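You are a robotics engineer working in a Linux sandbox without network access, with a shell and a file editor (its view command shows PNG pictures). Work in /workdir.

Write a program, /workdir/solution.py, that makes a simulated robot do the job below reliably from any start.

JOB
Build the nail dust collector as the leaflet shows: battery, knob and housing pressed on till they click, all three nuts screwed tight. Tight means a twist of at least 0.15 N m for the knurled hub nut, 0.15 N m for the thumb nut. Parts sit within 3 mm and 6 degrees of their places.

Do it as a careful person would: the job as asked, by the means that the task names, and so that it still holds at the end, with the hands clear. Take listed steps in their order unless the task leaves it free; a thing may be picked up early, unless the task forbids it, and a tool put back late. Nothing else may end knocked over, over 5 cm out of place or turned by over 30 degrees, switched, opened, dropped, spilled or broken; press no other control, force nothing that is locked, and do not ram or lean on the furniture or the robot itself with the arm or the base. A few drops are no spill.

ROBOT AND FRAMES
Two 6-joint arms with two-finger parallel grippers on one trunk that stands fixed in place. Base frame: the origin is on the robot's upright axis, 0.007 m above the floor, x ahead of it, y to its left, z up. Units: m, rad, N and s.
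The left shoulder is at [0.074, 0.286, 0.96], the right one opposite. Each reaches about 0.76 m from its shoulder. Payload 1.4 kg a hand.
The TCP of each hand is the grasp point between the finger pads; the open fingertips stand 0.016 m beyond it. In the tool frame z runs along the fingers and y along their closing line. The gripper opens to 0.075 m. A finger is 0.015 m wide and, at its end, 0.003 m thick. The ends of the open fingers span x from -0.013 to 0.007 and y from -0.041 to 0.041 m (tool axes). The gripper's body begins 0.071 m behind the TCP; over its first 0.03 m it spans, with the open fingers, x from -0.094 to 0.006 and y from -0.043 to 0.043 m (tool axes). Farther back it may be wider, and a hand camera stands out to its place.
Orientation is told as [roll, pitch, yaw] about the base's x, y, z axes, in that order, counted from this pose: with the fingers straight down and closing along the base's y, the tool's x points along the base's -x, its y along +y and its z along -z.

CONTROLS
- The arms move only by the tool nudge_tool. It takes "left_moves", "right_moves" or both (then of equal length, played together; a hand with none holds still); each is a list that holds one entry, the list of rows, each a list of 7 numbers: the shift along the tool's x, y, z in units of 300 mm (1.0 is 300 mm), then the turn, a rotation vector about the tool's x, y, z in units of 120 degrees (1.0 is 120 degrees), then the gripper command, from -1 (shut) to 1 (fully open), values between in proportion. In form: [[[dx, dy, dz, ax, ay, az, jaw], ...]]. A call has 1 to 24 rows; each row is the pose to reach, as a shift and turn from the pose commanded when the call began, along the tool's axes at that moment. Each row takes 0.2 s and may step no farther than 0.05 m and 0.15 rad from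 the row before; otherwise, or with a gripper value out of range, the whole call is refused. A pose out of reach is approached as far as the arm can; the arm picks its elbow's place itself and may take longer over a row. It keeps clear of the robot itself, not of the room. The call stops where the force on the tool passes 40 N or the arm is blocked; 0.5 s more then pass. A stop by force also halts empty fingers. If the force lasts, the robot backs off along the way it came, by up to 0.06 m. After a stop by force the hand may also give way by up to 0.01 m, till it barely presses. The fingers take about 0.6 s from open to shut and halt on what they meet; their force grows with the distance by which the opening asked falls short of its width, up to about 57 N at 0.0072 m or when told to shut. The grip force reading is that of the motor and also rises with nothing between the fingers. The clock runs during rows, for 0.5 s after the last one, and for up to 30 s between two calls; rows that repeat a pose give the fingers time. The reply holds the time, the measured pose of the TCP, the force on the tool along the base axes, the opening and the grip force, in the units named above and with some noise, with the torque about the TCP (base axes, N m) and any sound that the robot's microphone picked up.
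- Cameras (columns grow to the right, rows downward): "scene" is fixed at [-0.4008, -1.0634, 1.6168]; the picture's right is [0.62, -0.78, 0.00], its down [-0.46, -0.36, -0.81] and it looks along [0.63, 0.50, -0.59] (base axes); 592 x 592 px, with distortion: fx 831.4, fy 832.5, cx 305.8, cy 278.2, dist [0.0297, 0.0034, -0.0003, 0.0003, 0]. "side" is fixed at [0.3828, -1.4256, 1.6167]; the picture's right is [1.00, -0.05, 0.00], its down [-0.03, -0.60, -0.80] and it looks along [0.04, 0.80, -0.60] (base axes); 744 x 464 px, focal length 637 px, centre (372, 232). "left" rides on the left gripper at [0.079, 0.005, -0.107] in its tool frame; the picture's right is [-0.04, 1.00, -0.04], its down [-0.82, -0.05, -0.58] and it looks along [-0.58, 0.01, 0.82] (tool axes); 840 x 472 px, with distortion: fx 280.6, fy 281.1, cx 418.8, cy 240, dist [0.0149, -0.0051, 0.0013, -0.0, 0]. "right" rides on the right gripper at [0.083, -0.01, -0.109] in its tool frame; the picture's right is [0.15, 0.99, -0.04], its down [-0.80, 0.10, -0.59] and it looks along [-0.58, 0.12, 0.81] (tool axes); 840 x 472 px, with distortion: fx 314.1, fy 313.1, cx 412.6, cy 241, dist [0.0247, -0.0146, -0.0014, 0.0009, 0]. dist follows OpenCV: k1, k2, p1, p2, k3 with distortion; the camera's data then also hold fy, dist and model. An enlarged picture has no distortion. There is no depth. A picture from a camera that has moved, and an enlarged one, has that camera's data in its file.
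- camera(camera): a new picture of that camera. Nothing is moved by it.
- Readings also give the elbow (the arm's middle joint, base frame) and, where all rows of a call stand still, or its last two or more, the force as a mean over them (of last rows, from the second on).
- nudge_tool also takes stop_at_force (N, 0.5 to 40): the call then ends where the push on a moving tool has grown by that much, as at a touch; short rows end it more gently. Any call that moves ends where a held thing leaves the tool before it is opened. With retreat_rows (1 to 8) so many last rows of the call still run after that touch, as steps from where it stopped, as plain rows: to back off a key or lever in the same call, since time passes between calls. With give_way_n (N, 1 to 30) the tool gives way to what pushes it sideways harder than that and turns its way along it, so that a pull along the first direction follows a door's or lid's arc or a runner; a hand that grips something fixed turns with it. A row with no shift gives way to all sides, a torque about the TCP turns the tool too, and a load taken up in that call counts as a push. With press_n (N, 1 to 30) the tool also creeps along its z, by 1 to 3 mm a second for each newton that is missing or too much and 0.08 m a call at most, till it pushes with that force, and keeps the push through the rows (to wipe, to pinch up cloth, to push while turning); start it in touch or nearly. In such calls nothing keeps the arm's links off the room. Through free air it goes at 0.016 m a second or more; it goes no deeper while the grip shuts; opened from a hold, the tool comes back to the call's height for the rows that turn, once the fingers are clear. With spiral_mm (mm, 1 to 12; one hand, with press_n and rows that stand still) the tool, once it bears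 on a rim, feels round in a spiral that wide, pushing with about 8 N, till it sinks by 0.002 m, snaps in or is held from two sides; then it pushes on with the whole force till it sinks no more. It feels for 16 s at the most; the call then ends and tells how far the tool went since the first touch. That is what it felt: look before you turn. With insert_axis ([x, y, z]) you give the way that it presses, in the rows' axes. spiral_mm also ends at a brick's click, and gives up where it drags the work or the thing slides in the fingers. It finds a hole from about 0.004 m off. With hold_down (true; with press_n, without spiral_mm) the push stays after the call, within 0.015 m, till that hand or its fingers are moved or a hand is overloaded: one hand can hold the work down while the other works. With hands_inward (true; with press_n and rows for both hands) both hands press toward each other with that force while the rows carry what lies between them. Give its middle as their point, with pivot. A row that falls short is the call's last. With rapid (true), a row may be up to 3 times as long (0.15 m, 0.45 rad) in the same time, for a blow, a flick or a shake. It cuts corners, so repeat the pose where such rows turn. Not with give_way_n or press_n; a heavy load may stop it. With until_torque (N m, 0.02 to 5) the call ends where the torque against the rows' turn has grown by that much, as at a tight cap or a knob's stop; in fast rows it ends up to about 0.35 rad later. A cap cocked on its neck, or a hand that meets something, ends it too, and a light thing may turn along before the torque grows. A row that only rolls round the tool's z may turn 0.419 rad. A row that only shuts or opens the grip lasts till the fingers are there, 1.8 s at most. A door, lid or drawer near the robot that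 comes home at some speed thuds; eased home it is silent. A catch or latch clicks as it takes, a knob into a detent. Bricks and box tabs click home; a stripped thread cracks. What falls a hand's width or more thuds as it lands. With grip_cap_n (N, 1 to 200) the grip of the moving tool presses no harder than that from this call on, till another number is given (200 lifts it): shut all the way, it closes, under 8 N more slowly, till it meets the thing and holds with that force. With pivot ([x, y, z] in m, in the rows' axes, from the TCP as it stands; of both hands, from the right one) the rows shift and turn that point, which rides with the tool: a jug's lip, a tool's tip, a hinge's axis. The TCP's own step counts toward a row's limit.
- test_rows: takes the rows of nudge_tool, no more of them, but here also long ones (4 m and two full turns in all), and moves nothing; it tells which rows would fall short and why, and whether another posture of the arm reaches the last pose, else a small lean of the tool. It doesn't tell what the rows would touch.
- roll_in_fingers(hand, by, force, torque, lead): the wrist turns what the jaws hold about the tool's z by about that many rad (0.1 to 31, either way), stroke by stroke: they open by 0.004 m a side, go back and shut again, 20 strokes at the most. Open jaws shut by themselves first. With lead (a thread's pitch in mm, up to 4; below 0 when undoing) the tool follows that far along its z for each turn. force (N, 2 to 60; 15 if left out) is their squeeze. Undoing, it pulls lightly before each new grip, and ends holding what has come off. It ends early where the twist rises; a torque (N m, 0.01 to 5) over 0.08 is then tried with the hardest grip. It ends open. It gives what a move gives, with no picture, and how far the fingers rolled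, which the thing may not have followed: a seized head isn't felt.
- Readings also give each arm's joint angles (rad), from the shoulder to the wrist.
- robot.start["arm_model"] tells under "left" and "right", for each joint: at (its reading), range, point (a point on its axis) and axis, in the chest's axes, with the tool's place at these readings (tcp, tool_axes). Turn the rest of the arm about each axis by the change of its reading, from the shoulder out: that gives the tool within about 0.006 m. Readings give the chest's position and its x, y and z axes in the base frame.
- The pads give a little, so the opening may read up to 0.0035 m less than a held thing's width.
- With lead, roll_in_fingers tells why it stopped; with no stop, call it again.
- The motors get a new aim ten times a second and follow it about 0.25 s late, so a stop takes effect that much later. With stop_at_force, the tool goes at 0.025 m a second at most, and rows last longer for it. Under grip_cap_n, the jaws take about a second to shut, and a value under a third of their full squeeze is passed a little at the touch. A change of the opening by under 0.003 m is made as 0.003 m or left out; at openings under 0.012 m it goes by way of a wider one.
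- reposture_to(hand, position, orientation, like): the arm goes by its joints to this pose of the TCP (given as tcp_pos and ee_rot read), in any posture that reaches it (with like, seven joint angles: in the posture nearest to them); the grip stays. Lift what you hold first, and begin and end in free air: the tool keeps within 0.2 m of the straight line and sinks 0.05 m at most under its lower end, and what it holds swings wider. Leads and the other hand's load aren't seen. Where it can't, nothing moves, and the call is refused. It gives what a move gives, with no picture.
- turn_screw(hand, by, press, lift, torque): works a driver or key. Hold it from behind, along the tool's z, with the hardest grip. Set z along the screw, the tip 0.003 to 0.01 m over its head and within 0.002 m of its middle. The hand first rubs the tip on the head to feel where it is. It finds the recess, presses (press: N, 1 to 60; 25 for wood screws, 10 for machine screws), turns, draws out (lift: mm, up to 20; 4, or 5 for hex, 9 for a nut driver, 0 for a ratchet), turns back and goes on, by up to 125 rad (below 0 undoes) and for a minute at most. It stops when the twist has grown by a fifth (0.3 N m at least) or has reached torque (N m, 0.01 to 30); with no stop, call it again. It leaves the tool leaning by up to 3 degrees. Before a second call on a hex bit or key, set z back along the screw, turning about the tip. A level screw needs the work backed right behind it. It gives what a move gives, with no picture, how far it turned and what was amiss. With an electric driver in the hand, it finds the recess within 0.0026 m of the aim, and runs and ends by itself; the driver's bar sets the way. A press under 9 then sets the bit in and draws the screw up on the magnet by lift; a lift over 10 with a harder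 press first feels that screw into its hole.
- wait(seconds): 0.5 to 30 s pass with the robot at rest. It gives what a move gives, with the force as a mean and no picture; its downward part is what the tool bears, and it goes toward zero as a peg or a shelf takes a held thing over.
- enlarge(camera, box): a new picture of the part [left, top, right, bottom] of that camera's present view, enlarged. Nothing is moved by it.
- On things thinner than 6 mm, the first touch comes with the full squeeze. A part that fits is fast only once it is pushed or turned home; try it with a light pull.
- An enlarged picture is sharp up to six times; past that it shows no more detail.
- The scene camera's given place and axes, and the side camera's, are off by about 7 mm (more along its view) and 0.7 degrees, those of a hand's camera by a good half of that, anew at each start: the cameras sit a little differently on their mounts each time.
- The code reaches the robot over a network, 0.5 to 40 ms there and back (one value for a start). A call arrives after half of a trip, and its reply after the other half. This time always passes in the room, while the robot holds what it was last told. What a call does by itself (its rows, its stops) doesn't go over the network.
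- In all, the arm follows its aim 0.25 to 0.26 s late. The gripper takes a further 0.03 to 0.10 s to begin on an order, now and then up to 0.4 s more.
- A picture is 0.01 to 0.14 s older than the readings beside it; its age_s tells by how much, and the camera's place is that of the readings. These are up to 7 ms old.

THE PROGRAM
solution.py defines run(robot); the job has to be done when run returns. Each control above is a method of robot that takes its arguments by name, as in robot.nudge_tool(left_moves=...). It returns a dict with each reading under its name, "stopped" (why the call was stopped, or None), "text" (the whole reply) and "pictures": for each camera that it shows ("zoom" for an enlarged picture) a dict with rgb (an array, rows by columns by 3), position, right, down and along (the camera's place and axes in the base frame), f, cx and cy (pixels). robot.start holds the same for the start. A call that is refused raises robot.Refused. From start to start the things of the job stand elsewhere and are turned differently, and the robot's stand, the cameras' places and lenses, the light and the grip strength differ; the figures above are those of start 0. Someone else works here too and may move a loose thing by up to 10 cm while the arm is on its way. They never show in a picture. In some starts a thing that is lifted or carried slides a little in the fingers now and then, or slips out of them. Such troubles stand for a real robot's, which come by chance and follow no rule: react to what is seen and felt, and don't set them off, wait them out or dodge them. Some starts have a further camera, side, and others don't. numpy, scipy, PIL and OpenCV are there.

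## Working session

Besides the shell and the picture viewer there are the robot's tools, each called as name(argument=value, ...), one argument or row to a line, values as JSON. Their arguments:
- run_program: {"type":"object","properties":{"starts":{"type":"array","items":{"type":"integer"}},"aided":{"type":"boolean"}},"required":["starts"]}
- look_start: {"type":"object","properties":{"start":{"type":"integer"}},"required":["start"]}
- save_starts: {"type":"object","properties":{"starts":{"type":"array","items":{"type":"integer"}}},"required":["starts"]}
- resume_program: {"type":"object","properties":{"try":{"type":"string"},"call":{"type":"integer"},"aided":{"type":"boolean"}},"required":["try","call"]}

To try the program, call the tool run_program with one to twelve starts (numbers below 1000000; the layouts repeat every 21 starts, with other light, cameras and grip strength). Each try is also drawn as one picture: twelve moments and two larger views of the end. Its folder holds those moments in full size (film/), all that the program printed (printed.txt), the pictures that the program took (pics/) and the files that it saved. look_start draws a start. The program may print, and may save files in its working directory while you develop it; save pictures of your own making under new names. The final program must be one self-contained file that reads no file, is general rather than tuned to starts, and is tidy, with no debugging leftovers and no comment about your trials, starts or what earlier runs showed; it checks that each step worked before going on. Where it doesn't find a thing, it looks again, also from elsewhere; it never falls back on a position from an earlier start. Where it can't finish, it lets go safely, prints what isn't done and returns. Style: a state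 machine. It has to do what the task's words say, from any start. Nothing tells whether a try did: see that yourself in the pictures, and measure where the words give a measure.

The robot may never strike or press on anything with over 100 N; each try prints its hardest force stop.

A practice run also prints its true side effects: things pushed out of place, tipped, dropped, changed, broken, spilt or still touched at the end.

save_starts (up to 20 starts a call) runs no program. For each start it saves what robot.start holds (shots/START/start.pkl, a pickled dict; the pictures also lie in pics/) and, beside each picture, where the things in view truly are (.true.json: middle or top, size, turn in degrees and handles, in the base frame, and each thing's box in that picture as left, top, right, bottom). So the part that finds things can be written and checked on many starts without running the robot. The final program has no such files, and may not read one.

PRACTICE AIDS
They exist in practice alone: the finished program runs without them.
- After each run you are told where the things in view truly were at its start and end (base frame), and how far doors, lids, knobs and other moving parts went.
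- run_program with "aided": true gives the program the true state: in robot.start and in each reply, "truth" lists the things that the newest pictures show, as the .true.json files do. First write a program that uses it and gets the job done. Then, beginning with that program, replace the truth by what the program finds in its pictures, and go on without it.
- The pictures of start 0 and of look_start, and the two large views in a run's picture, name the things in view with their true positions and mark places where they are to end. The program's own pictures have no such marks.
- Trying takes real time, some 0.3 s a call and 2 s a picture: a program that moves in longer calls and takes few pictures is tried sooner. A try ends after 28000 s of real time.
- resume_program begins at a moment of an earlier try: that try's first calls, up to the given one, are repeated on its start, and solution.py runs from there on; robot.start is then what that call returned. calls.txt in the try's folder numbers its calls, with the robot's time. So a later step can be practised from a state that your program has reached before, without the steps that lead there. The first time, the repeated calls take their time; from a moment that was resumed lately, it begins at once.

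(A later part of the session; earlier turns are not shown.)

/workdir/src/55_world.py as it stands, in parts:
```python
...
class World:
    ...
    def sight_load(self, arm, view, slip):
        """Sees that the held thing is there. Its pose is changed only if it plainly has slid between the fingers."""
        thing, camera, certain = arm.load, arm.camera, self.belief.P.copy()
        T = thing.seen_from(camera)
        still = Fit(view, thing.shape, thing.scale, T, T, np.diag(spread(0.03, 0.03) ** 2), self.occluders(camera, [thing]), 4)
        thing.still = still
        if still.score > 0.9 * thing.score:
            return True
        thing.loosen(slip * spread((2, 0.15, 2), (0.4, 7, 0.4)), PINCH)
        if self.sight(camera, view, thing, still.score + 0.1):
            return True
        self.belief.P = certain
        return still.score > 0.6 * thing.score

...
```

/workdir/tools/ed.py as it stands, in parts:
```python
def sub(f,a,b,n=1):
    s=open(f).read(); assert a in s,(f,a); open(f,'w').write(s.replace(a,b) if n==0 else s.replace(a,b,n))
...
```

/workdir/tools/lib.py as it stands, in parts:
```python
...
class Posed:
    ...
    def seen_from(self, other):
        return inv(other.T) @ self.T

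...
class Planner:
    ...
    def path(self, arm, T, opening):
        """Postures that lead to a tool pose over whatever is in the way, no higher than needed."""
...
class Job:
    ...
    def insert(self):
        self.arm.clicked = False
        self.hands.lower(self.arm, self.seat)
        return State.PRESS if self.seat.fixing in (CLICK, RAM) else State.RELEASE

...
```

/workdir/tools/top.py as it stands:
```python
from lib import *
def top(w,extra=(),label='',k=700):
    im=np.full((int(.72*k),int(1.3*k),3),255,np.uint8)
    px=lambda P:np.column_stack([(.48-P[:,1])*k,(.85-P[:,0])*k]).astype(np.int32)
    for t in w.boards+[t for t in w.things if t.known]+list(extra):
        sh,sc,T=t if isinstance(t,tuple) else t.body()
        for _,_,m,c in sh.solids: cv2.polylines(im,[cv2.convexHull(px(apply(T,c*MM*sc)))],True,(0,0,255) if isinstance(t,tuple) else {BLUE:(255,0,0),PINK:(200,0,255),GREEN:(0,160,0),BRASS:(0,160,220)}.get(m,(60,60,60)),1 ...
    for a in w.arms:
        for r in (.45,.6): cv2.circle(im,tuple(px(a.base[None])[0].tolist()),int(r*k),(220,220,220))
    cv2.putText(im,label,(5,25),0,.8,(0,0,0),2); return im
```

```bash
cd /workdir && cat src/60_plan.py src/45_motion.py
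```

```text
# ---------------------------------------------------------------- choosing grips, places and paths

PICK_GAP, RELEASE_GAP = 16 * MM, 9 * MM
TILTS = np.array([0, 7, -7, 14, -14, 21, -21, 28, -28, 35, -35, 41, -41, 46, 50]) * DEG
TIPS = np.array([(x, 0, z) for z, *ends, _, _ in FINGER[:2] for x in ends]) * MM - PINCH
RELAY_COST = 3.0

# The hand takes a thing that has the source pose and brings it to the goal, which lies in the seat if one is named.
Move = collections.namedtuple("Move", "cost arm thing hand width source goal seat", defaults=[None] * 7)
NO_MOVE = Move(math.inf)


def hold(point, yaw, tilt):
    """The hand's pose for a grip. However it is tilted, the fingertips reach equally far down."""
    R = hand_axes(yaw, tilt)
    return pose(point - UP * (np.min(TIPS @ R[2]) + TIPS[0, 2]) - R @ PINCH, R)


def upright_holds(thing):
    """Poses of the hand in a thing's frame, each with the width between the fingers."""
    return [(hold(point * thing.scale, yaw, tilt), width * thing.scale)
            for point, width, yaw in thing.kind.grips for tilt in TILTS]


def toppled_holds(thing):
    corners, hinge = thing.corners(), thing.T[:3, :3] @ thing.upper_side[:, 1]
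    point = np.array([*thing.middle[:2], max(thing.middle[2], corners[:, 2].min() + 8 * MM)])
    widths = [np.ptp(corners @ axis) for axis in (hinge, unit(np.cross(hinge, UP)))]
    return [(inv(thing.T) @ hold(point, heading(hinge) + (k + 1) * math.pi / 2, tilt), widths[k % 2])
            for k in range(4) for tilt in TILTS]


def strain(arm, T, rise=0.04):
    """How awkward tool poses are for an arm; infinite where it cannot get there and rise from there."""
    T = T.copy()
    T[..., :2, 3] += unit(T[..., :2, 3] - arm.base[:2]) * 4 * MM
    low, high = (inverse(arm.base, raised(T, dz)) - arm.faults[:6] for dz in (0.0, rise))
    spare = np.minimum(leeway(low), leeway(high))
    tilt = np.arccos(np.clip(-T[..., 2, :3] @ rot_y(7 * DEG)[:, 2], -1, 1))
    cost = ((tilt / (25 * DEG)) ** 2 + (T[..., 2, 1] / 0.25) ** 2 + 0.15 * low[..., 5] ** 2
            + ramp(-high[..., 2], -1.0, -0.4) ** 2 + 2 * ramp(-spare, -0.2, 0.0) ** 2)
    return np.where(spare > 0.02, cost, math.inf)


def distance_from(arm, points):
    return np.linalg.norm(points[..., :2] - arm.base[:2], axis=-1)


def joint_line(arm, a, b):
    poses = [forward(arm.base, q)[0] for q in np.linspace(a, b, 7)]
    steps = [gap(A, B) for A, B in zip(poses, poses[1:])]
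    count = int(6 * max(max(norm(d[:3]) / 0.042, norm(d[3:]) / 0.135) for d in steps)) + 1
    return list(np.linspace(a, b, count + 1)[1:])


def lifted(arm, q, height):
    """A posture like q with the tool at least so high."""
    T = forward(arm.base, q)[0]
    if height <= T[2, 3]:
        return q
    straight = inverse(arm.base, raised(T, height - T[2, 3]))
    if leeway(straight) > 0.02:
        return straight
    for _ in range(3):
        p = forward(arm.base, q)[0][:3, 3]
        q = q - np.eye(6)[1] * (height - p[2]) / distance_from(arm, p)
    return q


class Planner:
    CELL, ORIGIN, CELLS = 5 * MM, np.array([0.1, -0.9]), (300, 160)

    def __init__(self, world):
        self.world = world
        self.reserved = []

    def clearance(self, body, bodies, limit):
        shape, scale, T = body
        limit = min(limit, apply(T, shape.corners * scale)[:, 2].min() - self.world.table.T[2, 3])
        for other in bodies:
            limit = separation(body, other, limit)
        return limit

    def crowding(self, T, opening, held, bodies):
        """How tight it is for a hand at T that opens so wide round the held body."""
        opening = round(min(opening, FULL_OPENING) / MM)
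        tips = self.clearance((hand_shape(opening), 1.0, raised(T, 5 * MM)), bodies + [held], 4 * MM) / MM
        if tips < 2:
            return math.inf
        rest = self.clearance((hand_shape(opening, tips=False), 1.0, T), bodies, 14 * MM) / MM
        return math.inf if rest < 3 else ((4 - tips) / 1.5) ** 2 + ((14 - rest) / 6) ** 2

    def cheapest(self, arm, thing, goals, onward, best, seat=None, ghosts=()):
        """The best move of a thing to one of the goals, which have these onward costs, if it beats the best so far."""
        swivels = np.array([0, -15, 15, -30, 30] if thing.toppled and not arm.load else [0]) * DEG
        if arm.load:
            holds, sources = [(inv(thing.local), arm.width)], thing.T[None]
        elif thing.toppled:
            holds = toppled_holds(thing)
            sources = np.array([pose(thing.middle, rot_z(a)) @ shifted(thing.T, -thing.middle) for a in swivels])
        else:
            holds, sources = upright_holds(thing), turned(thing.T, thing.kind.turns)
        weight, rise = (self.care(seat), seat.mouth + 0.02) if seat else (0.5, 0.04)
        foot, bodies = thing.corners(goals[0])[:, 2].min(), self.world.bodies([thing]) + list(ghosts)
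        take, put = np.zeros((len(holds), len(sources))), np.full((len(holds), len(goals)), math.inf)
        for h, (G, width) in enumerate(holds):
            if not arm.load:
                take[h] = strain(arm, sources @ G) + 0.1 * np.linalg.norm(sources @ G - arm.T, axis=(1, 2)) + 25 * swivels ** 2
            lowest = apply(goals[0] @ G, hand_shape(round(width / MM)).corners)[:, 2].min()
            if take[h].min() + np.min(onward) < best.cost and lowest > foot - 3 * MM:
                put[h] = weight * strain(arm, goals @ G, rise) + onward
        checked = {(0, 0, PICK_GAP)} if arm.load else set()
        while len(checked) < 600:
            h = np.argmin(take.min(1) + put.min(1))
            (G, width), s, g = holds[h], take[h].argmin(), put[h].argmin()
            if take[h, s] + put[h, g] >= best.cost:
                break
            for costs, k, X, spare in ((take, s, sources[s], PICK_GAP), (put, g, goals[g], RELEASE_GAP)):
                if (h, k, spare) not in checked:
                    checked.add((h, k, spare))
                    costs[h, k] += self.crowding(X @ G, width + spare, thing.body(X), bodies)
                    break
            else:
                return Move(take[h, s] + put[h, g], arm, thing, sources[s] @ G, width, sources[s], goals[g], seat)
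        return best

    @staticmethod
    def care(seat):
        """How much an awkward hand counts at a seat. Under a push it bends the wrist."""
        return 4.0 if seat.fixing in (CLICK, RAM) else 2.0

    def spots(self, thing, attitudes, obstacles):
        """Poses on a grid over the table, for each attitude, and a cost for the lack of flat room round each."""
        world, free = self.world, np.zeros(self.CELLS, np.uint8)

        def hull(points, origin=self.ORIGIN):
            return cv2.convexHull(np.rint((points[:, :2] - origin) / self.CELL).astype(np.int32))

        boards = [apply(board.T, board.shape.corners) for board in world.boards]
        cv2.fillConvexPoly(free, hull(np.vstack(boards)), 1)
        cv2.polylines(free, [hull(board) for board in boards], True, 0)
        for shape, scale, T in obstacles:
            corners = apply(T, shape.corners * scale)
            taller = np.clip(corners[:, 2].max() - world.table.T[2, 3] - thing.shape.high[2], 0, 0.09)
            cv2.fillConvexPoly(free, hull(corners), 0)
            cv2.polylines(free, [hull(corners)], True, 0, round((0.02 + taller) / self.CELL))
        room = cv2.distanceTransform(free, cv2.DIST_L2, 3) * self.CELL
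        cells = 3 * np.argwhere(room[::3, ::3] > 0)[:, ::-1]
        places = np.column_stack([self.ORIGIN + cells * self.CELL, np.zeros(len(cells))])
        places[:, 2] = world.ground(places, world.things)
        half = int(thing.shape.extent / self.CELL) + 1
        poses, rooms = [], []
        for R in attitudes:
            T = pose(-R @ thing.shape.middle * thing.scale, R)
            corners, footprint = thing.corners(T), np.zeros((2 * half + 1,) * 2, np.uint8)
            cv2.fillConvexPoly(footprint, hull(corners, -half * self.CELL), 1)
            rooms.append(cv2.erode(room, footprint)[cells[:, 1], cells[:, 0]])
            poses.append(np.tile(raised(T, 3 * MM - corners[:, 2].min()), (len(cells), 1, 1)))
            poses[-1][:, :3, 3] += places
        poses, rooms = np.array(poses), np.array(rooms) / MM
        way = np.linalg.norm(places - thing.middle, axis=-1)
        return poses, np.where(rooms > 6, (np.maximum(0, 25 - rooms) / 10) ** 2 + 2 * way, math.inf)

    def finishing_holds(self, thing, seat):
        """The best few ways to hold a thing in its seat: cost, arm and hold."""
        goals, bodies, found = turned(seat.pose(), seat.turns), self.world.bodies([thing]), {}
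        holds = upright_holds(thing)
        costs = np.array([[strain(arm, goals @ G, seat.mouth + 0.02) for G, _ in holds] for arm in self.world.arms])
        for a, h, g in np.argwhere(np.isfinite(costs))[np.argsort(costs[np.isfinite(costs)])][:200]:
            if (a, h) not in found and len(found) < 8:
                G, width = holds[h]
                tight = self.crowding(goals[g] @ G, width + RELEASE_GAP, thing.body(goals[g]), bodies)
                if tight < math.inf:
                    found[a, h] = (self.care(seat) * costs[a, h, g] + tight, self.world.arms[a], G)
        return list(found.values())

    def relay(self, thing, seat, best=NO_MOVE):
        """The best move to a free spot from where the thing gets to its seat well, unless the given one is better."""
        world = self.world
        finishes = self.finishing_holds(thing, seat) if seat else []
        finishes = finishes or [(0.0, self.fitter(), G) for G, _ in upright_holds(thing)[1::len(TILTS)]]
        least = RELAY_COST + min(cost for cost, _, _ in finishes)
        askew = (25 if thing.kind.turns == ROUND else 10) * DEG
        for tilt, extra in [(0.0, 0.0), (askew, 1.0), (math.pi / 2, 4 * RELAY_COST)][:3 if thing.toppled else 1]:
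            if least + extra >= best.cost:
                break
            side = thing.upper_side.T if thing.toppled else np.eye(3)
            yaws = [rot_z(2 * math.pi * k / ROUND) for k in range(ROUND)]
            goals, costs = self.spots(thing, [R @ rot_y(-tilt) @ side for R in yaws],
                                      world.bodies([thing, *world.boards]) + self.reserved)
            standing = goals @ pose(R=side.T @ rot_y(tilt) @ side)
            onward = np.min([cost + strain(arm, standing @ G) for cost, arm, G in finishes], 0)
            onward = np.tile(onward.reshape(thing.kind.turns, -1, goals.shape[1]).min(0), (thing.kind.turns, 1))
            goals, costs = goals.reshape(-1, 4, 4), (costs + onward + RELAY_COST + extra).ravel()
            for arm in self.free_arms(thing):
                reach = distance_from(arm, goals[:, :3, 3])
                averted = 1 + np.sum(goals[:, :2, 2] * (goals[:, :2, 3] - arm.base[:2]), 1) / reach
                total = costs + (tilt > askew) * (((reach - 0.4) / 0.08) ** 2 + 3 * averted)
                handy = np.argsort(total + (np.maximum(0, reach - 0.45) / 0.1) ** 2)[:3000]
                best = self.cheapest(arm, thing, goals[handy], total[handy], best)
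        return best

    def free_arms(self, thing):
        return [arm for arm in self.world.arms if arm.load is thing] or sorted(
            self.world.arms, key=lambda arm: distance_from(arm, thing.middle))

    def fitter(self):
        """The arm that is nearer to the chassis."""
        return min(self.world.arms, key=lambda arm: distance_from(arm, self.world.chassis.middle))

    def direct(self, thing, goals, seat=None):
        best = NO_MOVE
        for arm in self.free_arms(thing):
            best = self.cheapest(arm, thing, goals, 0.0, best, seat)
        return best

    def bring(self, thing, seat):
        """The next move of a thing on the way to its seat."""
        return self.relay(thing, seat, NO_MOVE if thing.toppled else self.direct(thing, turned(seat.pose(), seat.turns), seat))

    def berth(self):
        """A place for the chassis where an arm can work on it better, or None if it is well where it is."""
        world, chassis = self.world, self.world.chassis

        def remoteness(T):
            reach = distance_from(self.fitter(), (T @ (FAN_X * MM, 0, 0, 1))[..., :3])
            return (np.maximum(0, np.abs(reach - 0.41) - 0.03) / 0.035) ** 2

        attitudes = [rot_z(heading(chassis.T[:3, 0]) + turn * DEG) for turn in (0, -10, 10)]
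        poses, costs = self.spots(chassis, attitudes, [])
        poses, costs = poses.reshape(-1, 4, 4), (0.4 * costs + remoteness(poses) + RELAY_COST + [[0], [0.2], [0.2]]).ravel()
        for thing in world.loose():
            local = np.abs(np.einsum("nij,ni->nj", poses[:, :2, :2], thing.middle[:2] - poses[:, :2, 3]))
            outside = np.linalg.norm(np.maximum(0, local - chassis.shape.high[:2] * chassis.scale), axis=1)
            costs += (outside < thing.shape.extent + 0.02) * (0.3 if thing.toppled else 1.0 if thing.kind.small else 2.0)
        return poses[costs.argmin()] if costs.min() < remoteness(chassis.T) else None

    def in_the_way(self, but):
        """The loose things that lie where room is reserved, or could not be taken once that room is filled."""
        def hemmed_in(thing):
            goals = raised(turned(thing.T, 1 if thing.toppled else thing.kind.turns), 0.01)
            return not any(self.cheapest(arm, thing, goals, 0.0, Move(8.0), None, self.reserved).arm for arm in self.world.arms)

        gaps = [(min(separation(thing.body(), ghost, 0.15) for ghost in self.reserved), thing)
                for thing in self.world.loose() if thing.kind is not but]
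        return [thing for room, thing in gaps if room < 0.02 or (room < 0.15 and but is HOUSING and hemmed_in(thing))]

    def hindering(self, thing, seat):
        """The neighbours without any one of which a thing could be taken. Reserves the room for the hand."""
        for other in self.world.loose():
            if other is not thing and norm(other.middle - thing.middle) < 0.2:
                other.known = False
                move, other.known = self.bring(thing, seat), True
                if move.arm:
                    self.reserved.append((hand_shape(round(FULL_OPENING / MM)), 1.0, move.hand))
                    yield other

    def stroke(self, seat):
        """The longest turn that an arm can give a nut in one grip: the arm, and the hand's poses in the nut's frame."""
        nut, best, turner = seat.thing, [], None
        (point, width, _), bodies = nut.kind.grips[0], self.world.bodies([nut])
        for arm, tilt in itertools.product(self.free_arms(nut), TILTS[TILTS >= 0]):
            run, longest = [], best
            for yaw in heading(seat.pose()[:3, :3].T @ (nut.middle - arm.base)) + np.arange(2.0, -2.0, -0.135):
                G = hold(point * nut.scale, yaw, tilt)
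                T = seat.pose() @ G
                fits = strain(arm, T) < math.inf and self.crowding(T, width + 0.012, nut.body(seat.pose()), bodies) < 2
                run = run + [G] if fits else []
                longest = max(longest, run, key=len)
            if len(longest) > 1.1 * len(best):
                best, turner = longest, arm
        if len(best) < 4:
            raise Setback(f"no arm can turn the {nut.name}")
        return turner, np.array(best)

    def path(self, arm, T, opening):
        """Postures that lead to a tool pose over whatever is in the way, no higher than needed."""
        ends, bodies = [arm.true_q, inverse(arm.base, T)], self.world.bodies([arm.load])

        def room(H):
            limit = self.clearance((hand_shape(round(opening / MM)), 1.0, H), bodies, 0.02)
            return self.clearance(arm.load.body(H @ arm.load.local), bodies, limit) if arm.load else limit

        needed = [min(0.008, room(arm.T) - 4 * MM), 0.016, min(0.008, room(T) - 4 * MM)]
        heights = min(arm.T[2, 3], T[2, 3]) + np.arange(0, 0.32, 0.015)
        for share, height in itertools.product((1.0, 0.3), heights):
            stops = [ends[0], *(lifted(arm, q, height) for q in ends), ends[1]]
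            legs = [[] if a is b else joint_line(arm, a, b) for a, b in zip(stops, stops[1:])]
            if all(room(H) >= min(least, least * share) for first, leg, least in zip(stops, legs, needed)
                   for H in dense([forward(arm.base, q)[0] for q in [first] + leg], 0.02)):
                return sum(legs, [])
        raise Setback(f"the {arm.side} arm has no clear path")


# ---------------------------------------------------------------- moving an arm

class Setback(Exception):
    """A step did not go as planned."""


class Arm(Posed):
    """An arm's readings and commands. T is where its tool is believed to be in truth."""
    OFFSET = np.array([20, 20, 20, 25, 25, 50]) * 1e-3
    SLACK = np.array([2.5, 1.2, 1.5, 4, 4, 6]) * 1e-3
    SAG = np.array([3, 4, 12]) * 1e-3
    SLACK_TRAVEL = np.array([0.01, 0.1, 0.1, 0.05, 0.02, 0.02])

    def __init__(self, robot, belief, side):
        self.robot, self.belief, self.side = robot, belief, side
        self.sign = 1 if side == "right" else -1
        chest, model = np.array(robot.start["chest position"]), robot.start["arm_model"][side]
        self.base = chest + (0.06, -0.3 * self.sign, 0.0)
        self.faults = np.zeros(15)
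        self.states = belief.enlist(self, np.concatenate([self.OFFSET, self.SLACK, self.SAG]))
        self.q, self.force, self.opening, self.load, self.clicked = None, np.zeros(3), FULL_OPENING, None, False
        self.read(robot.start)
        U, _, V = np.linalg.svd(np.array(model["tool_axes"]).T)
        self.note(pose(chest + model["tcp"], U @ V))
        self.aim = self.reading
        self.camera = Camera(belief, side, robot.start["pictures"][side], self)

    def read(self, reply):
        roll, pitch, yaw = reply[self.side + "_ee_rot"]
        self.note(pose(reply[self.side + "_tcp_pos"], rot_z(yaw) @ rot_y(pitch) @ rot_x(roll) @ rot_y(math.pi)))
        self.width = reply[self.side + "_gripper_width"]
        self.clicked |= any(sound in str(reply.get("heard")) for sound in ("snap", "click"))
        before, self.force = self.force, np.array(reply[self.side + "_contact_force"])
        self.doubt(max(0.0, norm(self.force - before) - 3) / 4)

    def doubt(self, times):
        """The joints may have given way by so many times their slack."""
        slack = self.states[6:12]
        self.belief.P[slack, slack] += (times * self.SLACK) ** 2

    def note(self, reading):
        """Takes a new reading of the tool's pose. What was known of the joints' slack fades as they move."""
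        q = inverse(self.base, reading)
        if self.q is not None:
            moved = np.abs(q - self.q)
            kept = np.exp(-(moved + 0.1 * moved.max()) / self.SLACK_TRAVEL)
            slack, P = self.states[6:12], self.belief.P
            self.faults[6:12] *= kept
            P[slack] *= kept[:, None]
            P[:, slack] *= kept
            P[slack, slack] += (1 - kept ** 2) * self.SLACK ** 2
        self.reading, self.q = reading, q
        self.effect = self.fault_effect(q)
        self.correct(0.0)

    def fault_effect(self, q):
        """How offsets, slack and sag under the arm's own weight add to the joint angles."""
        _, points, axes = forward(self.base, q)
        middles = [(points[1] + points[2]) / 2, (points[2] + points[3]) / 2, points[4] + 0.04 * axes[5]]
        weights = [-14.4 * UP, -9.6 * UP, -14.4 * UP]
        effect = np.hstack([np.eye(6), np.eye(6), np.zeros((6, 3))])
        for i in range(3):
            effect[i + 1, 12 + i] = np.cross(middles[i:] - points[i + 1], weights[i:]).sum(0) @ axes[1]
        return effect

    def correct(self, change):
        self.faults += change
        self.true_q = self.q + self.effect @ self.faults
        self.T = forward(self.base, self.true_q)[0]

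    def jacobian(self):
        T, points, axes = forward(self.base, self.true_q)
        J = np.zeros((6, Belief.SIZE))
        J[:, self.states] = np.vstack([np.cross(axes, T[:3, 3] - points).T, axes.T]) @ self.effect
        return J

    def within_reach(self, T):
        q = inverse(self.base, T)
        return T if leeway(q) > 0 else forward(self.base, np.clip(q, JOINT_LOW, JOINT_HIGH))[0]

    def aims_for(self, postures):
        """The commands that lead the arm, which is now in free air, through these true joint angles."""
        lag = inverse(self.base, self.aim) - self.q
        return [forward(self.base, q + lag - self.fault_effect(q) @ self.faults)[0] for q in postures]

    def play(self, aims, opening=None, pace=0.045, **options):
        """Commands these poses one after the other, by pace (m) a row. Tells why it was stopped, if it was."""
        self.opening = self.opening if opening is None else min(opening, FULL_OPENING)
        aims = dense([self.aim] + [self.within_reach(aim) for aim in aims], pace)
        for first in range(0, len(aims), 18):
            steps = [inv(self.aim) @ aim for aim in aims[first:first + 18]]
            rows = [[*(S[:3, 3] / 0.3), *(rot_log(S[:3, :3]) / (120 * DEG)), 2 * self.opening / FULL_OPENING - 1]
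                    for S in steps]
            reply = self.robot.nudge_tool(**{self.side + "_moves": [np.array(rows).tolist()]}, **options)
            self.read(reply)
            self.aim = self.reading if reply["stopped"] else aims[first + len(steps) - 1]
            if reply["stopped"]:
                return reply["stopped"]
        return None

    def move(self, aims, opening=None, pace=0.045):
        stopped = self.play(aims, opening, pace)
        if stopped:
            raise Setback(f"the {self.side} arm was stopped: {stopped}")

    def rise(self, dz, pace=0.015):
        self.move([raised(self.aim, dz)], pace=pace)

    def relax(self, dz=0.0):
        """Ends whatever push the tool gives, and rises by so much."""
        self.move([raised(self.reading, dz)] * 2, pace=0.006)

    def go(self, T, gain=1.0, pace=0.01):
        """Moves the tool straight towards a true pose, and lets it come to rest."""
        self.move([nudged(self.aim, gap(T, self.T) * gain)] * 3, pace=pace)

    def jaws(self, opening):
        if self.play([self.aim] * (3 if opening else 1), opening):
            self.play([self.aim] * 2, opening)


def dense(poses, pace=0.045):
    """The poses after the first, with as many between them as the rows' limits need."""
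    rows = []
    for A, B in zip(poses, poses[1:]):
        d = gap(B, A)
        count = int(max(norm(d[:3]) / pace, norm(d[3:]) / 0.145)) + 1
        rows += [nudged(A, d * (k + 1) / count) for k in range(count)]
    return rows
```

```bash
cd /workdir && cat src/50_kit.py tools/dry.py dr b exp/dev.py
```

```text
# ---------------------------------------------------------------- the parts, how they are held and where they go

ROUND = 24
CLICK, RAM, THREAD = "pressed on till it clicks", "used crosswise to press the housing home", "screwed tight"


class Kind:
    """turns: how often it looks the same in a full turn. grips: (point in mm, width in mm, yaws in degrees)."""

    def __init__(self, name, shape, colour, turns, grips, count=1, flips=False):
        self.name, self.shape, self.colour, self.turns, self.count = name, shape, colour, turns, count
        self.grips = [(np.array(point) * MM, width * MM, yaw * DEG) for point, width, yaws in grips for yaw in yaws]
        self.flip = pose(2 * shape.middle, rot_x(math.pi)) if flips else None
        self.small = shape.extent < 0.04
        self.least_score = 0.5 if self.small else 0.4

    def attitudes(self):
        """The ways in which it may lie about."""
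        step = (30 if self.turns == ROUND else 10 if self.small else 6) * DEG
        if not self.grips:
            return [rot_z(yaw * DEG) for yaw in range(-120, -59, 3)]
        ways = [(np.eye(3), self.turns)]
        if self.turns == ROUND:
            ways += [(rot_y(90 * DEG), 1 if self.flip is None else 2), (rot_y(35 * DEG), 1)]
        elif self.small:
            ways += [(rot_y(90 * DEG), 1), (rot_x(90 * DEG), 1)]
        return [rot_z(yaw) @ R for R, turns in ways for yaw in np.arange(0, 2 * math.pi / turns - 1e-6, step)]


CHASSIS = Kind("chassis", chassis_shape(), GREY, 1, [((68, y, 22), 54, (90, 270)) for y in (-40, 0, 40)])
KNOB = Kind("knob", knob_shape(), PINK, ROUND, [((0, 0, 9.5), 22, [0])])
BATTERY = Kind("battery", battery_shape(), GREEN, 2, [((0, 0, 29), 46, [0]), ((0, 0, 29), 34, [90])])
DAMPER = Kind("damper", ring_shape(7, 11, BLUE), BLUE, ROUND, [((0, 0, 8.5), 14, [0])], 4, True)
MOTOR = Kind("motor", motor_shape(), BLACK, 4, [((0, 0, 12.5), 34, range(0, 90, 15))])
IMPELLER = Kind("impeller", impeller_shape(), GREEN, 6, [((0, 0, 17.5), 32, range(0, 60, 15))])
HUB_NUT = Kind("hub nut", ring_shape(10.8, 12, BRASS), BRASS, ROUND, [((0, 0, 9.5), 22, [0])], 1, True)
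HOUSING = Kind("housing", housing_shape(), GREY, 2, [((58, y, 50), 8, (90, 270)) for y in (0, -25, 25)]
               + [((x, 58, 50), 8, (0, 180)) for x in (-30, 30)])
FILTER = Kind("filter", filter_shape(), BLACK, 2, [((35, 0, 18), 3, (90, 270)), ((35, 0, 18), 32, (0, 180))])
GRILLE = Kind("grille", grille_shape(), PINK, 2, [((0, 0, 12.5), 12, [90]), ((0, 0, 12.5), 60, [0])])
THUMB_NUT = Kind("thumb nut", ring_shape(11.3, 13, BLACK), BLACK, ROUND, [((0, 0, 9.5), 23, [0])], 2, True)
LEAFLET = Kind("leaflet", leaflet_shape(), PAPER, 1, [])
KIT = [IMPELLER, GRILLE, FILTER, MOTOR, CHASSIS, LEAFLET, HOUSING, BATTERY, KNOB, HUB_NUT, DAMPER, THUMB_NUT]


def turned(T, count):
    return np.array([T @ pose(R=rot_z(2 * math.pi * k / count)) for k in range(count)])


class Thing(Frame):
    def __init__(self, belief, kind):
        super().__init__(belief, None, np.eye(4), np.zeros(6))
        self.kind, self.name, self.shape = kind, kind.name, kind.shape
        self.known, self.seat, self.score, self.scaled = False, None, 1.0, kind is not LEAFLET

    @property
    def scale(self):
        return self.belief.scale if self.scaled else 1.0

    @property
    def middle(self):
        return apply(self.T, self.shape.middle * self.scale)

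    @property
    def toppled(self):
        return self.kind.small and lean(self.T) > 45 * DEG

    @property
    def upper_side(self):
        """Which side is up while it is toppled, as a turn about its own axis."""
        yaw = heading(self.T[2])
        return rot_z(yaw if self.kind.turns == ROUND else yaw - wrap(yaw, math.pi / 2))

    def corners(self, T=None):
        return apply(self.T if T is None else T, self.shape.corners * self.scale)

    def body(self, T=None):
        return self.shape, self.scale, self.T if T is None else T


class Board(Frame):
    THICKNESS = 8 * MM
    known = True

    def __init__(self, belief, side):
        super().__init__(belief, None, np.eye(4), np.zeros(6))
        self.half, self.shape = side / 2, Shape(15)
        self.shape.box(span(self.half / MM), span(self.half / MM), (0, self.THICKNESS / MM), SLATE)
        self.shape.done()

    def lay(self, table, landmark, local):
        """Puts it on the table, as well known as the landmark beside it."""
        self.put(landmark, table.T @ local, spread((2, 2, 30), (10, 10, 1)))
        self.attach(table)
        self.pin(local, spread((1e4, 1e4, 0.1), (0.02, 0.02, 1e3)))

    def body(self):
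        return self.shape, 1.0, self.T


class Seat:
    """Where a part goes on its host (mm), how far it slides in (mm), and how it is made fast."""

    def __init__(self, kind, landmarks, place, depth, fixing=None, turns=None, yaw=0.0):
        self.kind, self.landmarks, self.host, self.fixing = kind, landmarks, landmarks[0], fixing
        self.place, self.depth, self.turns, self.yaw = np.array(place) * MM, depth * MM, turns or kind.turns, yaw
        self.thing, self.done = None, False

    def pose(self, above=0.0):
        return self.host.T @ pose(self.place * self.host.scale + UP * above, rot_z(self.yaw))

    @property
    def mouth(self):
        return self.depth * self.host.scale

    def nearest(self, T, above=0.0):
        """The pose over this seat that is the least turned from T."""
        own = self.pose(above)
        yaw = heading((inv(own) @ T)[:3, 0])
        return own @ pose(R=rot_z(yaw if self.turns == ROUND else yaw - wrap(yaw, 2 * math.pi / self.turns)))

    def misfit(self, thing):
        """How far a thing is beside and above this seat, and how far it is turned from it."""
        d = inv(self.nearest(thing.T)) @ thing.T
        return norm(d[:2, 3]), d[2, 3], norm(rot_log(d[:3, :3]))

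    def holds(self, thing):
        """Whether a thing sits here; a nut need only rest on its thread."""
        beside, above, turn = self.misfit(thing)
        return beside < 2.5 * MM and turn < 6 * DEG and above < (self.mouth - 1.5 * MM if self.fixing == THREAD else 3 * MM)


def leaflet_steps(chassis, motor, impeller, housing, grille):
    """The housing clicks only under a push on its middle, so the grille serves as a bar across its rim."""
    posts = [(FAN_X + x, y, PLATE_TOP) for x in span(POST) for y in span(POST)]
    return [Seat(KNOB, [chassis], (*KNOB_SHAFT, 34), 10, CLICK),
            Seat(BATTERY, [chassis], (*BAY, BAY_FLOOR), POD_TOP - BAY_FLOOR, CLICK),
            *[Seat(DAMPER, [chassis], post, 22) for post in posts],
            Seat(MOTOR, [chassis], (FAN_X, 0, 23), 11),
            Seat(IMPELLER, [motor, chassis], (0, 0, 18), 29, turns=ROUND),
            Seat(HUB_NUT, [motor, impeller, chassis], (0, 0, 36), 11, THREAD),
            Seat(HOUSING, [chassis], (FAN_X, 0, PLATE_TOP), 10),
            Seat(GRILLE, [housing, chassis], (0, 0, 72), 18, RAM, yaw=90 * DEG),
            Seat(FILTER, [housing, chassis], (0, 0, 62), 10),
            Seat(GRILLE, [housing, chassis], (0, 0, 72), 18),
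            *[Seat(THUMB_NUT, [housing, grille, chassis], (0, y, 76), 14, THREAD) for y in span(STUD_Y)]]
"""dry run of the state machine with a perfect kinematic robot and no vision"""
import sys,os,time; sys.path.insert(0,'/workdir/tools')
os.makedirs('/tmp/dry',exist_ok=True); os.chdir('/tmp/dry')
import emu,lib; from emu import *
exec(open('/workdir/exp/dev.py').read(),lib.__dict__)
class Fake:
    class Refused(Exception): pass
    def __init__(s,e): s.start=e.start; s.t=0; s.width={'left':.075,'right':.075}; s.hits=[]; s.turn=0
    def reply(s,**k):
        r=dict(s.start); r.update(pictures={},time=s.t,stopped=None,truth=None)
        for h,T in s.T.items():
            R=T[:3,:3]@rot_y(-math.pi); r[h+'_tcp_pos']=T[:3,3].round(5).tolist(); r[h+'_ee_rot']=[math.atan2(R[2,1],R[2,2]),-math.asin(R[2,0]),math.atan2(R[1,0],R[0,0])]
            r[h+'_gripper_width']=s.width[h]; r[h+'_contact_force']=[0,0,0]
        r.update(k); return r
    def wait(s,seconds): return s.reply()
    def nudge_tool(s,**kw):
        h='left' if 'left_moves' in kw else 'right'; rows=kw[h+'_moves'][0]; J=lib.JOB; w=J.world; arm=getattr(w,h); assert len(rows)<=24; prev=np.eye(4); k={}; lim=3 if kw.get('rapid') else 1
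        for r in rows:
            S=pose(np.array(r[:3])*.3,rot_exp(np.array(r[3:6])*120*DEG)); d=gap(S,prev); prev=S; assert norm(d[:3])<.05*lim and norm(d[3:])<.15*lim
            c=J.planner.clearance((hand_shape(round(max(s.width[h],(r[6]+1)/2*.075)/MM)),1.,s.cmd[h]@S),w.bodies([arm.load,J.move.thing]),.01)
            if c<0 and not (arm.load and arm.force[2]>1): s.hits.append((lib.REC.n,round(float(c)*1e3,1)))
        s.t+=.2*len(rows)+.5; s.T[h]=s.cmd[h]=s.cmd[h]@S; o=(r[6]+1)/2*.075
        if not arm.load or o>s.width[h]: s.width[h]=o or (.022 if J.seat.thing else J.move.width)
        if arm.load:
            X=s.T[h]@arm.load.local; seat=J.move.seat
            if seat: pen=seat.pose(.006*(seat.fixing==THREAD))[2,3]-X[2,3] if norm((seat.pose()-X)[:2,3])<.01 else 0
            else: pen=w.ground(X[None,:3,3],w.things)[0]-arm.load.corners(X)[:,2].min()
            if pen>0: s.T[h]=raised(s.T[h],pen); k[h+'_contact_force']=[0,0,round(pen*1700,1)]
            if pen>.008: k['heard']='snap'
        if 'until_torque' in kw:
            n=J.seat.thing; n.local[2,3]-=min(.004,J.seat.misfit(n)[1])
            if J.seat.misfit(n)[1]<.001: s.T[h]=s.cmd[h]=s.cmd[h]@inv(S); k['stopped']='torque'
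        return s.reply(**k)
World.look=lambda s,c,things,margin=0:things
World.find_fingers=lambda s,a:True
World.rest=lambda s,t:None
Frame.pin=lambda s,l,sg:None
def inspect(s,arm,t,afresh):
    w=s.world
    if lean(t.T)<30*DEG and t.parent is w.table and getattr(t,'moved',0):
        T=t.T; t.local=inv(w.table.T)@pose([*T[:2,3],w.ground(T[None,:3,3],w.things)[0]],rot_exp(unit(np.cross(T[:3,2],UP))*lean(T))@T[:3,:3])
Hands.inspect=inspect
_lg=Hands.let_go
def lg(s,arm,b): arm.load.moved=1; _lg(s,arm,b)
Hands.let_go=lg
def scan(s,cams):
    w=s.world
    if w.chassis.known: return
    ch=[t for t in e.truth if 'chassis' in t['name']][0]; w.table.local[2,3]=ch['foot_top_z'][0]; w.belief.scale=ch['size'][0]/.2
    for t in e.truth:
        k=TRUE.get(t['name'])
        if 'board' in t['name']:
            B=Board(w.belief,t['size'][0]); B.put(w.table,pose([*t['centre'][:2],w.table.T[2,3]],rot_z(t['yaw']*DEG)),spread(1,1)); w.boards.append(B)
        free=[x for x in w.all(k) if not x.known]
        if not free: continue
        R=rot_z(t['yaw']*DEG)
        if t['tilt']>20: R=rot_z(rng.uniform(0,7))@rot_y(t['tilt']*DEG)@rot_z(rng.integers(4)*math.pi/2)
        free[0].put(w.table,pose(np.array(t['centre'])-R@k.shape.middle*w.belief.scale,R),spread(1,1)); free[0].known=True
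    if len(w.boards)<2:
        import pickle; W=pickle.load(open(f'/tmp/world{105+st%21}.pkl','rb'))[0]; d=w.chassis.middle-W.all(W.things[4].kind)[0].middle
        for b in W.boards:
            if all(norm((b.T-x.T)[:2,3])>.1 for x in w.boards):
                B=Board(w.belief,2*b.half); B.put(w.table,pose([*(b.T[:3,3]+d)[:2],w.table.T[2,3]],rot_z(heading(b.T[:3,0]))),spread(1,1)); w.boards.append(B)
Scout.scan=scan; Scout.map_table=lambda s,v:None
from top import top
_rec=Job.recover
def rec(s):
    if sum(s.setbacks.values())==1: cv2.imwrite(f'/tmp/dry/fail{st}.png',top(s.world,[(hand_shape(30),1,s.move.hand)] if s.move.arm else [],str(st)))
    return _rec(s)
Job.recover=rec
_sv=Job.survey
def sv(s):
    r=_sv(s); b=s.planner.berth(); cv2.imwrite(f'/tmp/dry/start{st}.png',top(s.world,[] if b is None else [s.world.chassis.body(b)],str(st))); return r
Job.survey=sv
for st in map(int,sys.argv[1:]):
    os.makedirs(f'/tmp/dry/{st}',exist_ok=True); os.chdir(f'/tmp/dry/{st}'); rng=np.random.default_rng(st); t0=time.time()
    e=Emu(105+st%21); F=Fake(e); lib.JOB=J=Job(lib.Recorder(F)); F.T={a.side:a.reading for a in J.world.arms}; F.cmd=dict(F.T); J.run()
    L=[l.split('carry')[1].strip() for l in open('my.txt') if 'STATE carry' in l]; ch=[t for t in e.truth if 'chassis' in t['name']][0]
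    print(st,'moves',len(L),'sim %.0f cpu %.0f'%(F.t,time.time()-t0),'r %.3f->%.3f'%(distance_from(J.world.right,np.array(ch['centre'])),distance_from(J.world.right,J.world.chassis.middle)),'hits',len(F.hits),min(F.hits,key=lambda h:h[1],default=''),
          ' '.join(l.split(' cost')[0].split()[-2][:4]+l.split(' cost')[0].split()[-1][0].upper() for l in L if 'seat' not in l),flush=True)
cd /workdir; ./b >/dev/null; export OMP_NUM_THREADS=1; (python tools/dry.py $(seq 0 10) > /tmp/a.txt 2>&1 &  python tools/dry.py $(seq 11 20) >/tmp/b.txt 2>&1; wait); cat /tmp/a.txt /tmp/b.txt | grep -v "is built" | uniq -c | cut -c1-200
#!/bin/bash
cd /workdir; cat src/*.py "$@" > solution.py; python3 -m py_compile solution.py; cat src/*.py > tools/lib.py; date

import pickle, sys, traceback, os, time as _time
np.set_printoptions(precision=1, suppress=True, linewidth=220)
START = int(os.getcwd().split('start')[-1].split('_')[0]) if 'start' in os.getcwd() else 0
class Recorder:
    def __init__(s, robot):
        s._r = robot; s.start = robot.start; s.Refused = robot.Refused; s.truth = robot.start.get('truth')
        s._f = open('log.pkl', 'wb'); s._save('start', {}, robot.start); s.n = 0; s.real = 0; s.pics = 0; s.t = 0; s.last = robot.start
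        global REC, OUT, FITS; REC = s; OUT = open('my.txt', 'w'); FITS = open('fits.pkl', 'wb')
    def _save(s, name, kw, r):
        d = dict(r); d['pictures'] = {k: {a: b for a, b in v.items() if a != 'rgb'} for k, v in r['pictures'].items()}
        pickle.dump((name, kw, d), s._f); s._f.flush()
    def __getattr__(s, name):
        def f(**kw):
            if os.path.exists('/workdir/STOP') or _time.time() - T0 > LIMIT: say('TIMEOUT'); raise Quit
            t = _time.time(); s.n += 1
            r = getattr(s._r, name)(**kw); s.real += _time.time() - t; s._save(name, kw, r); s.pics += len(r['pictures'])
            if r.get('truth'): s.truth = r['truth']
            if 'time' in r:
                s.t = r['time']; s.last = r
                extra = {k: v for k, v in r.items() if k not in s.start and k != 'truth' and not any(x in k for x in ('mean force', 'joints allow', 'stops so', 'stopped'))}
                h = 'left' if 'left_moves' in kw else 'right'; rows = kw.get(h + '_moves', [[]])[0]
                say('     mv', h[0], len(rows), 'F', r[h + '_contact_force'], 'M', r[h + '_ft_torque'], 'w', round(r[h + '_gripper_width'] * 1e3, 1), r[h + '_grip_force'], 'z', r[h + '_tcp_pos'][2])
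                if r['stopped'] or extra: say('   CALL', name, '|', r['stopped'], extra)
            return r
        return f
class Quit(BaseException): pass
T0 = _time.time(); LIMIT = 5400
def say(*a):
    print(f'[{REC.n} p{REC.pics} {REC.t:.0f}s]', *a, file=OUT, flush=True)
TRUE = {'collector chassis': CHASSIS, 'fan housing': HOUSING, 'pleated filter': FILTER, 'top grille': GRILLE, 'fan motor': MOTOR, 'impeller': IMPELLER, 'battery pack': BATTERY, 'speed knob': KNOB, 'fan damper': DAMPER, 'knurled hub nut': HUB_NUT, 'thumb nut': THUMB_NUT}
def truth_of(thing):
    c = [t for t in (REC.truth or []) if TRUE.get(t['name']) is thing.kind]
    return min(c, key=lambda t: norm(np.array(t['centre']) - thing.middle)) if c else None
def err(thing):
    t = truth_of(thing)
    return f"err {(thing.middle - t['centre']) * 1e3} tilt {lean(thing.T) / DEG:.0f}/{t['tilt']}" if t else f'tilt {lean(thing.T) / DEG:.0f}'
def wrapm(cls, name):
    def deco(g):
        f = getattr(cls, name); setattr(cls, name, lambda self, *a, **k: g(f, self, *a, **k))
    return deco
@wrapm(World, 'sight')
def _(f, self, camera, view, thing, *a):
    thing.fit = None; ref = camera.parent or camera; before = thing.seen_from(ref); ok = f(self, camera, view, thing, *a); F = thing.fit
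    if F:
        say('    sight', camera.name[0], thing.name, 'ok' if ok else 'NO', '%.2f sh %.2f su %.0f' % (F.score, F.share, F.surprise), gap(thing.seen_from(ref), before) * 1e3, err(thing))
        pickle.dump((REC.pics, thing.name, thing.scale, F.T, F.score, ok), FITS); FITS.flush()
    return ok
@wrapm(World, 'sight_load')
def _(f, self, arm, view, slip):
    ok = f(self, arm, view, slip); t = arm.load; say('    held', t.name, 'ok' if ok else 'NO', '%.2f/%.2f' % (t.still.score, t.score), err(t))
    pickle.dump((REC.pics, t.name, t.scale, t.seen_from(arm.camera), t.still.score, ok), FITS); return ok
@wrapm(Scout, 'examine')
def _(f, self, camera, thing, place, *a, **k):
    ok = f(self, camera, thing, place, *a, **k); F = self.fit
    say('    exam', camera.name, thing.name, 'ok' if ok else 'NO', F and '%.2f sh %.2f' % (F.score, F.share), place * 1e3, err(thing) if ok else '')
    if F: pickle.dump((REC.pics, thing.name, thing.scale, F.T, F.score, ok), FITS); FITS.flush()
    return ok
@wrapm(Hands, 'watch')
def _(f, self, arm, thing, landmarks=(), **k):
    f(self, arm, thing, landmarks, **k)
    if landmarks and JOB.seat:
        d = inv(JOB.seat.nearest(thing.T)) @ thing.T; say('   fit', gap(thing.T, JOB.seat.nearest(thing.T)) * 1e3, 'lag', gap(arm.aim, arm.reading)[:3] * 1e3, 'F', arm.force)
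def _state(name):
    @wrapm(Job, name)
    def _(f, self):
        m = self.move; s = self.seat
        say('STATE', name, s and s.kind.name, *([m.thing.name, m.arm.side, 'cost %.1f' % m.cost, 'seat' if m.seat else m.goal[:2, 3] * 1e3, 'r %.2f' % distance_from(m.arm, m.thing.middle), 'tilt %.0f' % (math.acos(-m.hand[2, 2].clip(-1, 1)) / DEG), 'w %.0f' % (m.width * 1e3)] if name in ('approach', 'carry') else []),
            *(['scale %.3f cpu %.0f real %.0f' % (self.world.belief.scale, _time.process_time(), _time.time() - T0)] if name in ('choose', 'finish') else []))
        try: return f(self)
        except Setback as e: say('SETBACK', name, e); raise
        except Exception: say('SETBACK BUG', traceback.format_exc()); raise
for _s in State:
    if _s.name != 'END': _state(_s.name.lower())
def run(robot):
    global JOB
    JOB = Job(Recorder(robot))
    JOB.MOST_SETBACKS = 4
    try: JOB.run()
    except Quit: print('quit')
    say('END', sum(s.done for s in JOB.seats), len(JOB.seats))
```

```bash
cd /workdir && python - <<'E'
import sys; sys.path.insert(0,'tools')
from ed import *
sub('tools/dry.py','World.look=lambda s,c,things,margin=0:things','World.look=lambda s,c,thing:True\nHands.watch=lambda s,a,t,l=():None')
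sub('src/55_world.py','''        T = thing.seen_from(camera)
        still =''','''        if not view:
            return False
        T = thing.seen_from(camera)
        still =''')
E
sed -i 's/World.match(None, */World.match(/' tools/vs.py; ./b; export OMP_NUM_THREADS=1; (timeout 300 python tools/dry.py 2 & timeout 300 python tools/dry.py 4; wait) 2>&1 | tail -20; ./b exp/dev.py; cat sm lg; rm -f STOP
```

```text
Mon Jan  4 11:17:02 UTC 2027
The dust collector is built.
2 moves 18 sim 501 cpu 10 r 0.447->0.447 hits 0  battR housL grilR
GRASP: no way to go on with this part
GRASP: no way to go on with this part
GRASP: no way to go on with this part
GRASP: no way to go on with this part
GRASP: no way to go on with this part
GRASP: no way to go on with this part
GRASP: no way to go on with this part
GRASP: no way to go on with this part
GRASP: no way to go on with this part
Not done: damper put in place; motor put in place; impeller put in place; hub nut screwed tight; housing put in place; grille used crosswise to press the housing home; filter put in place; grille put in place; thumb nut screwed tight; thumb nut screwed tight.
4 moves 15 sim 309 cpu 15 r 0.426->0.426 hits 9 (116, -1.4) battR dampL dampL dampL dampL dampL dampL dampL dampL dampL
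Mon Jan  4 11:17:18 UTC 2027
#!/usr/bin/env python3
"""sm RUN : one line of states per try, and the setbacks"""
import sys,glob,re
for d in sorted(glob.glob(f'/workdir/runs/{sys.argv[1]}*'),key=lambda d:int(re.findall(r'start(\d+)',d)[0])):
    L=open(d+'/my.txt').read().split('\n'); out=[]; S=[]; last=''
    for l in L:
        if 'STATE carry' in l: w=l.split(' cost')[0].split(); out.append(w[-2][:3]+w[-1][0].upper()+('' if ' seat ' in l else '~'))
        if 'SETBACK' in l: out.append('!'); S.append('   '+l[:150].replace('SETBACK ',''))
        if 'cpu' in l: last=l.split('scale')[1]
    st=int(re.findall(r'start(\d+)',d)[0])
    print(d.split('/')[-1],'L%d'%(st%21),L[-2][:40],last,' '.join(out))
    if S: print('\n'.join(S[:int(sys.argv[2]) if len(sys.argv)>2 else 5]))
#!/usr/bin/env python3
"""lg RUN_START first last [regex]: log lines of these calls"""
import sys,re
r,s=sys.argv[1].split('_'); a,b=int(sys.argv[2]),int(sys.argv[3]); pat=sys.argv[4] if len(sys.argv)>4 else ''
for l in open(f'/workdir/runs/{r}_start{s}/my.txt'):
    m=re.match(r'\[(\d+) (p\d+) \d+s\]',l)
    if m and a<=int(m[1])<=b and re.search(pat,l):
        l=l[m.end():]; l=re.sub(r' M \[.*?\]','',l) if 'M' not in pat else l
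        print(m[1],m[2],re.sub(r'\s+',' ',l.replace(',','')).replace('[ ','[').replace(' ]',']')[:150])
```

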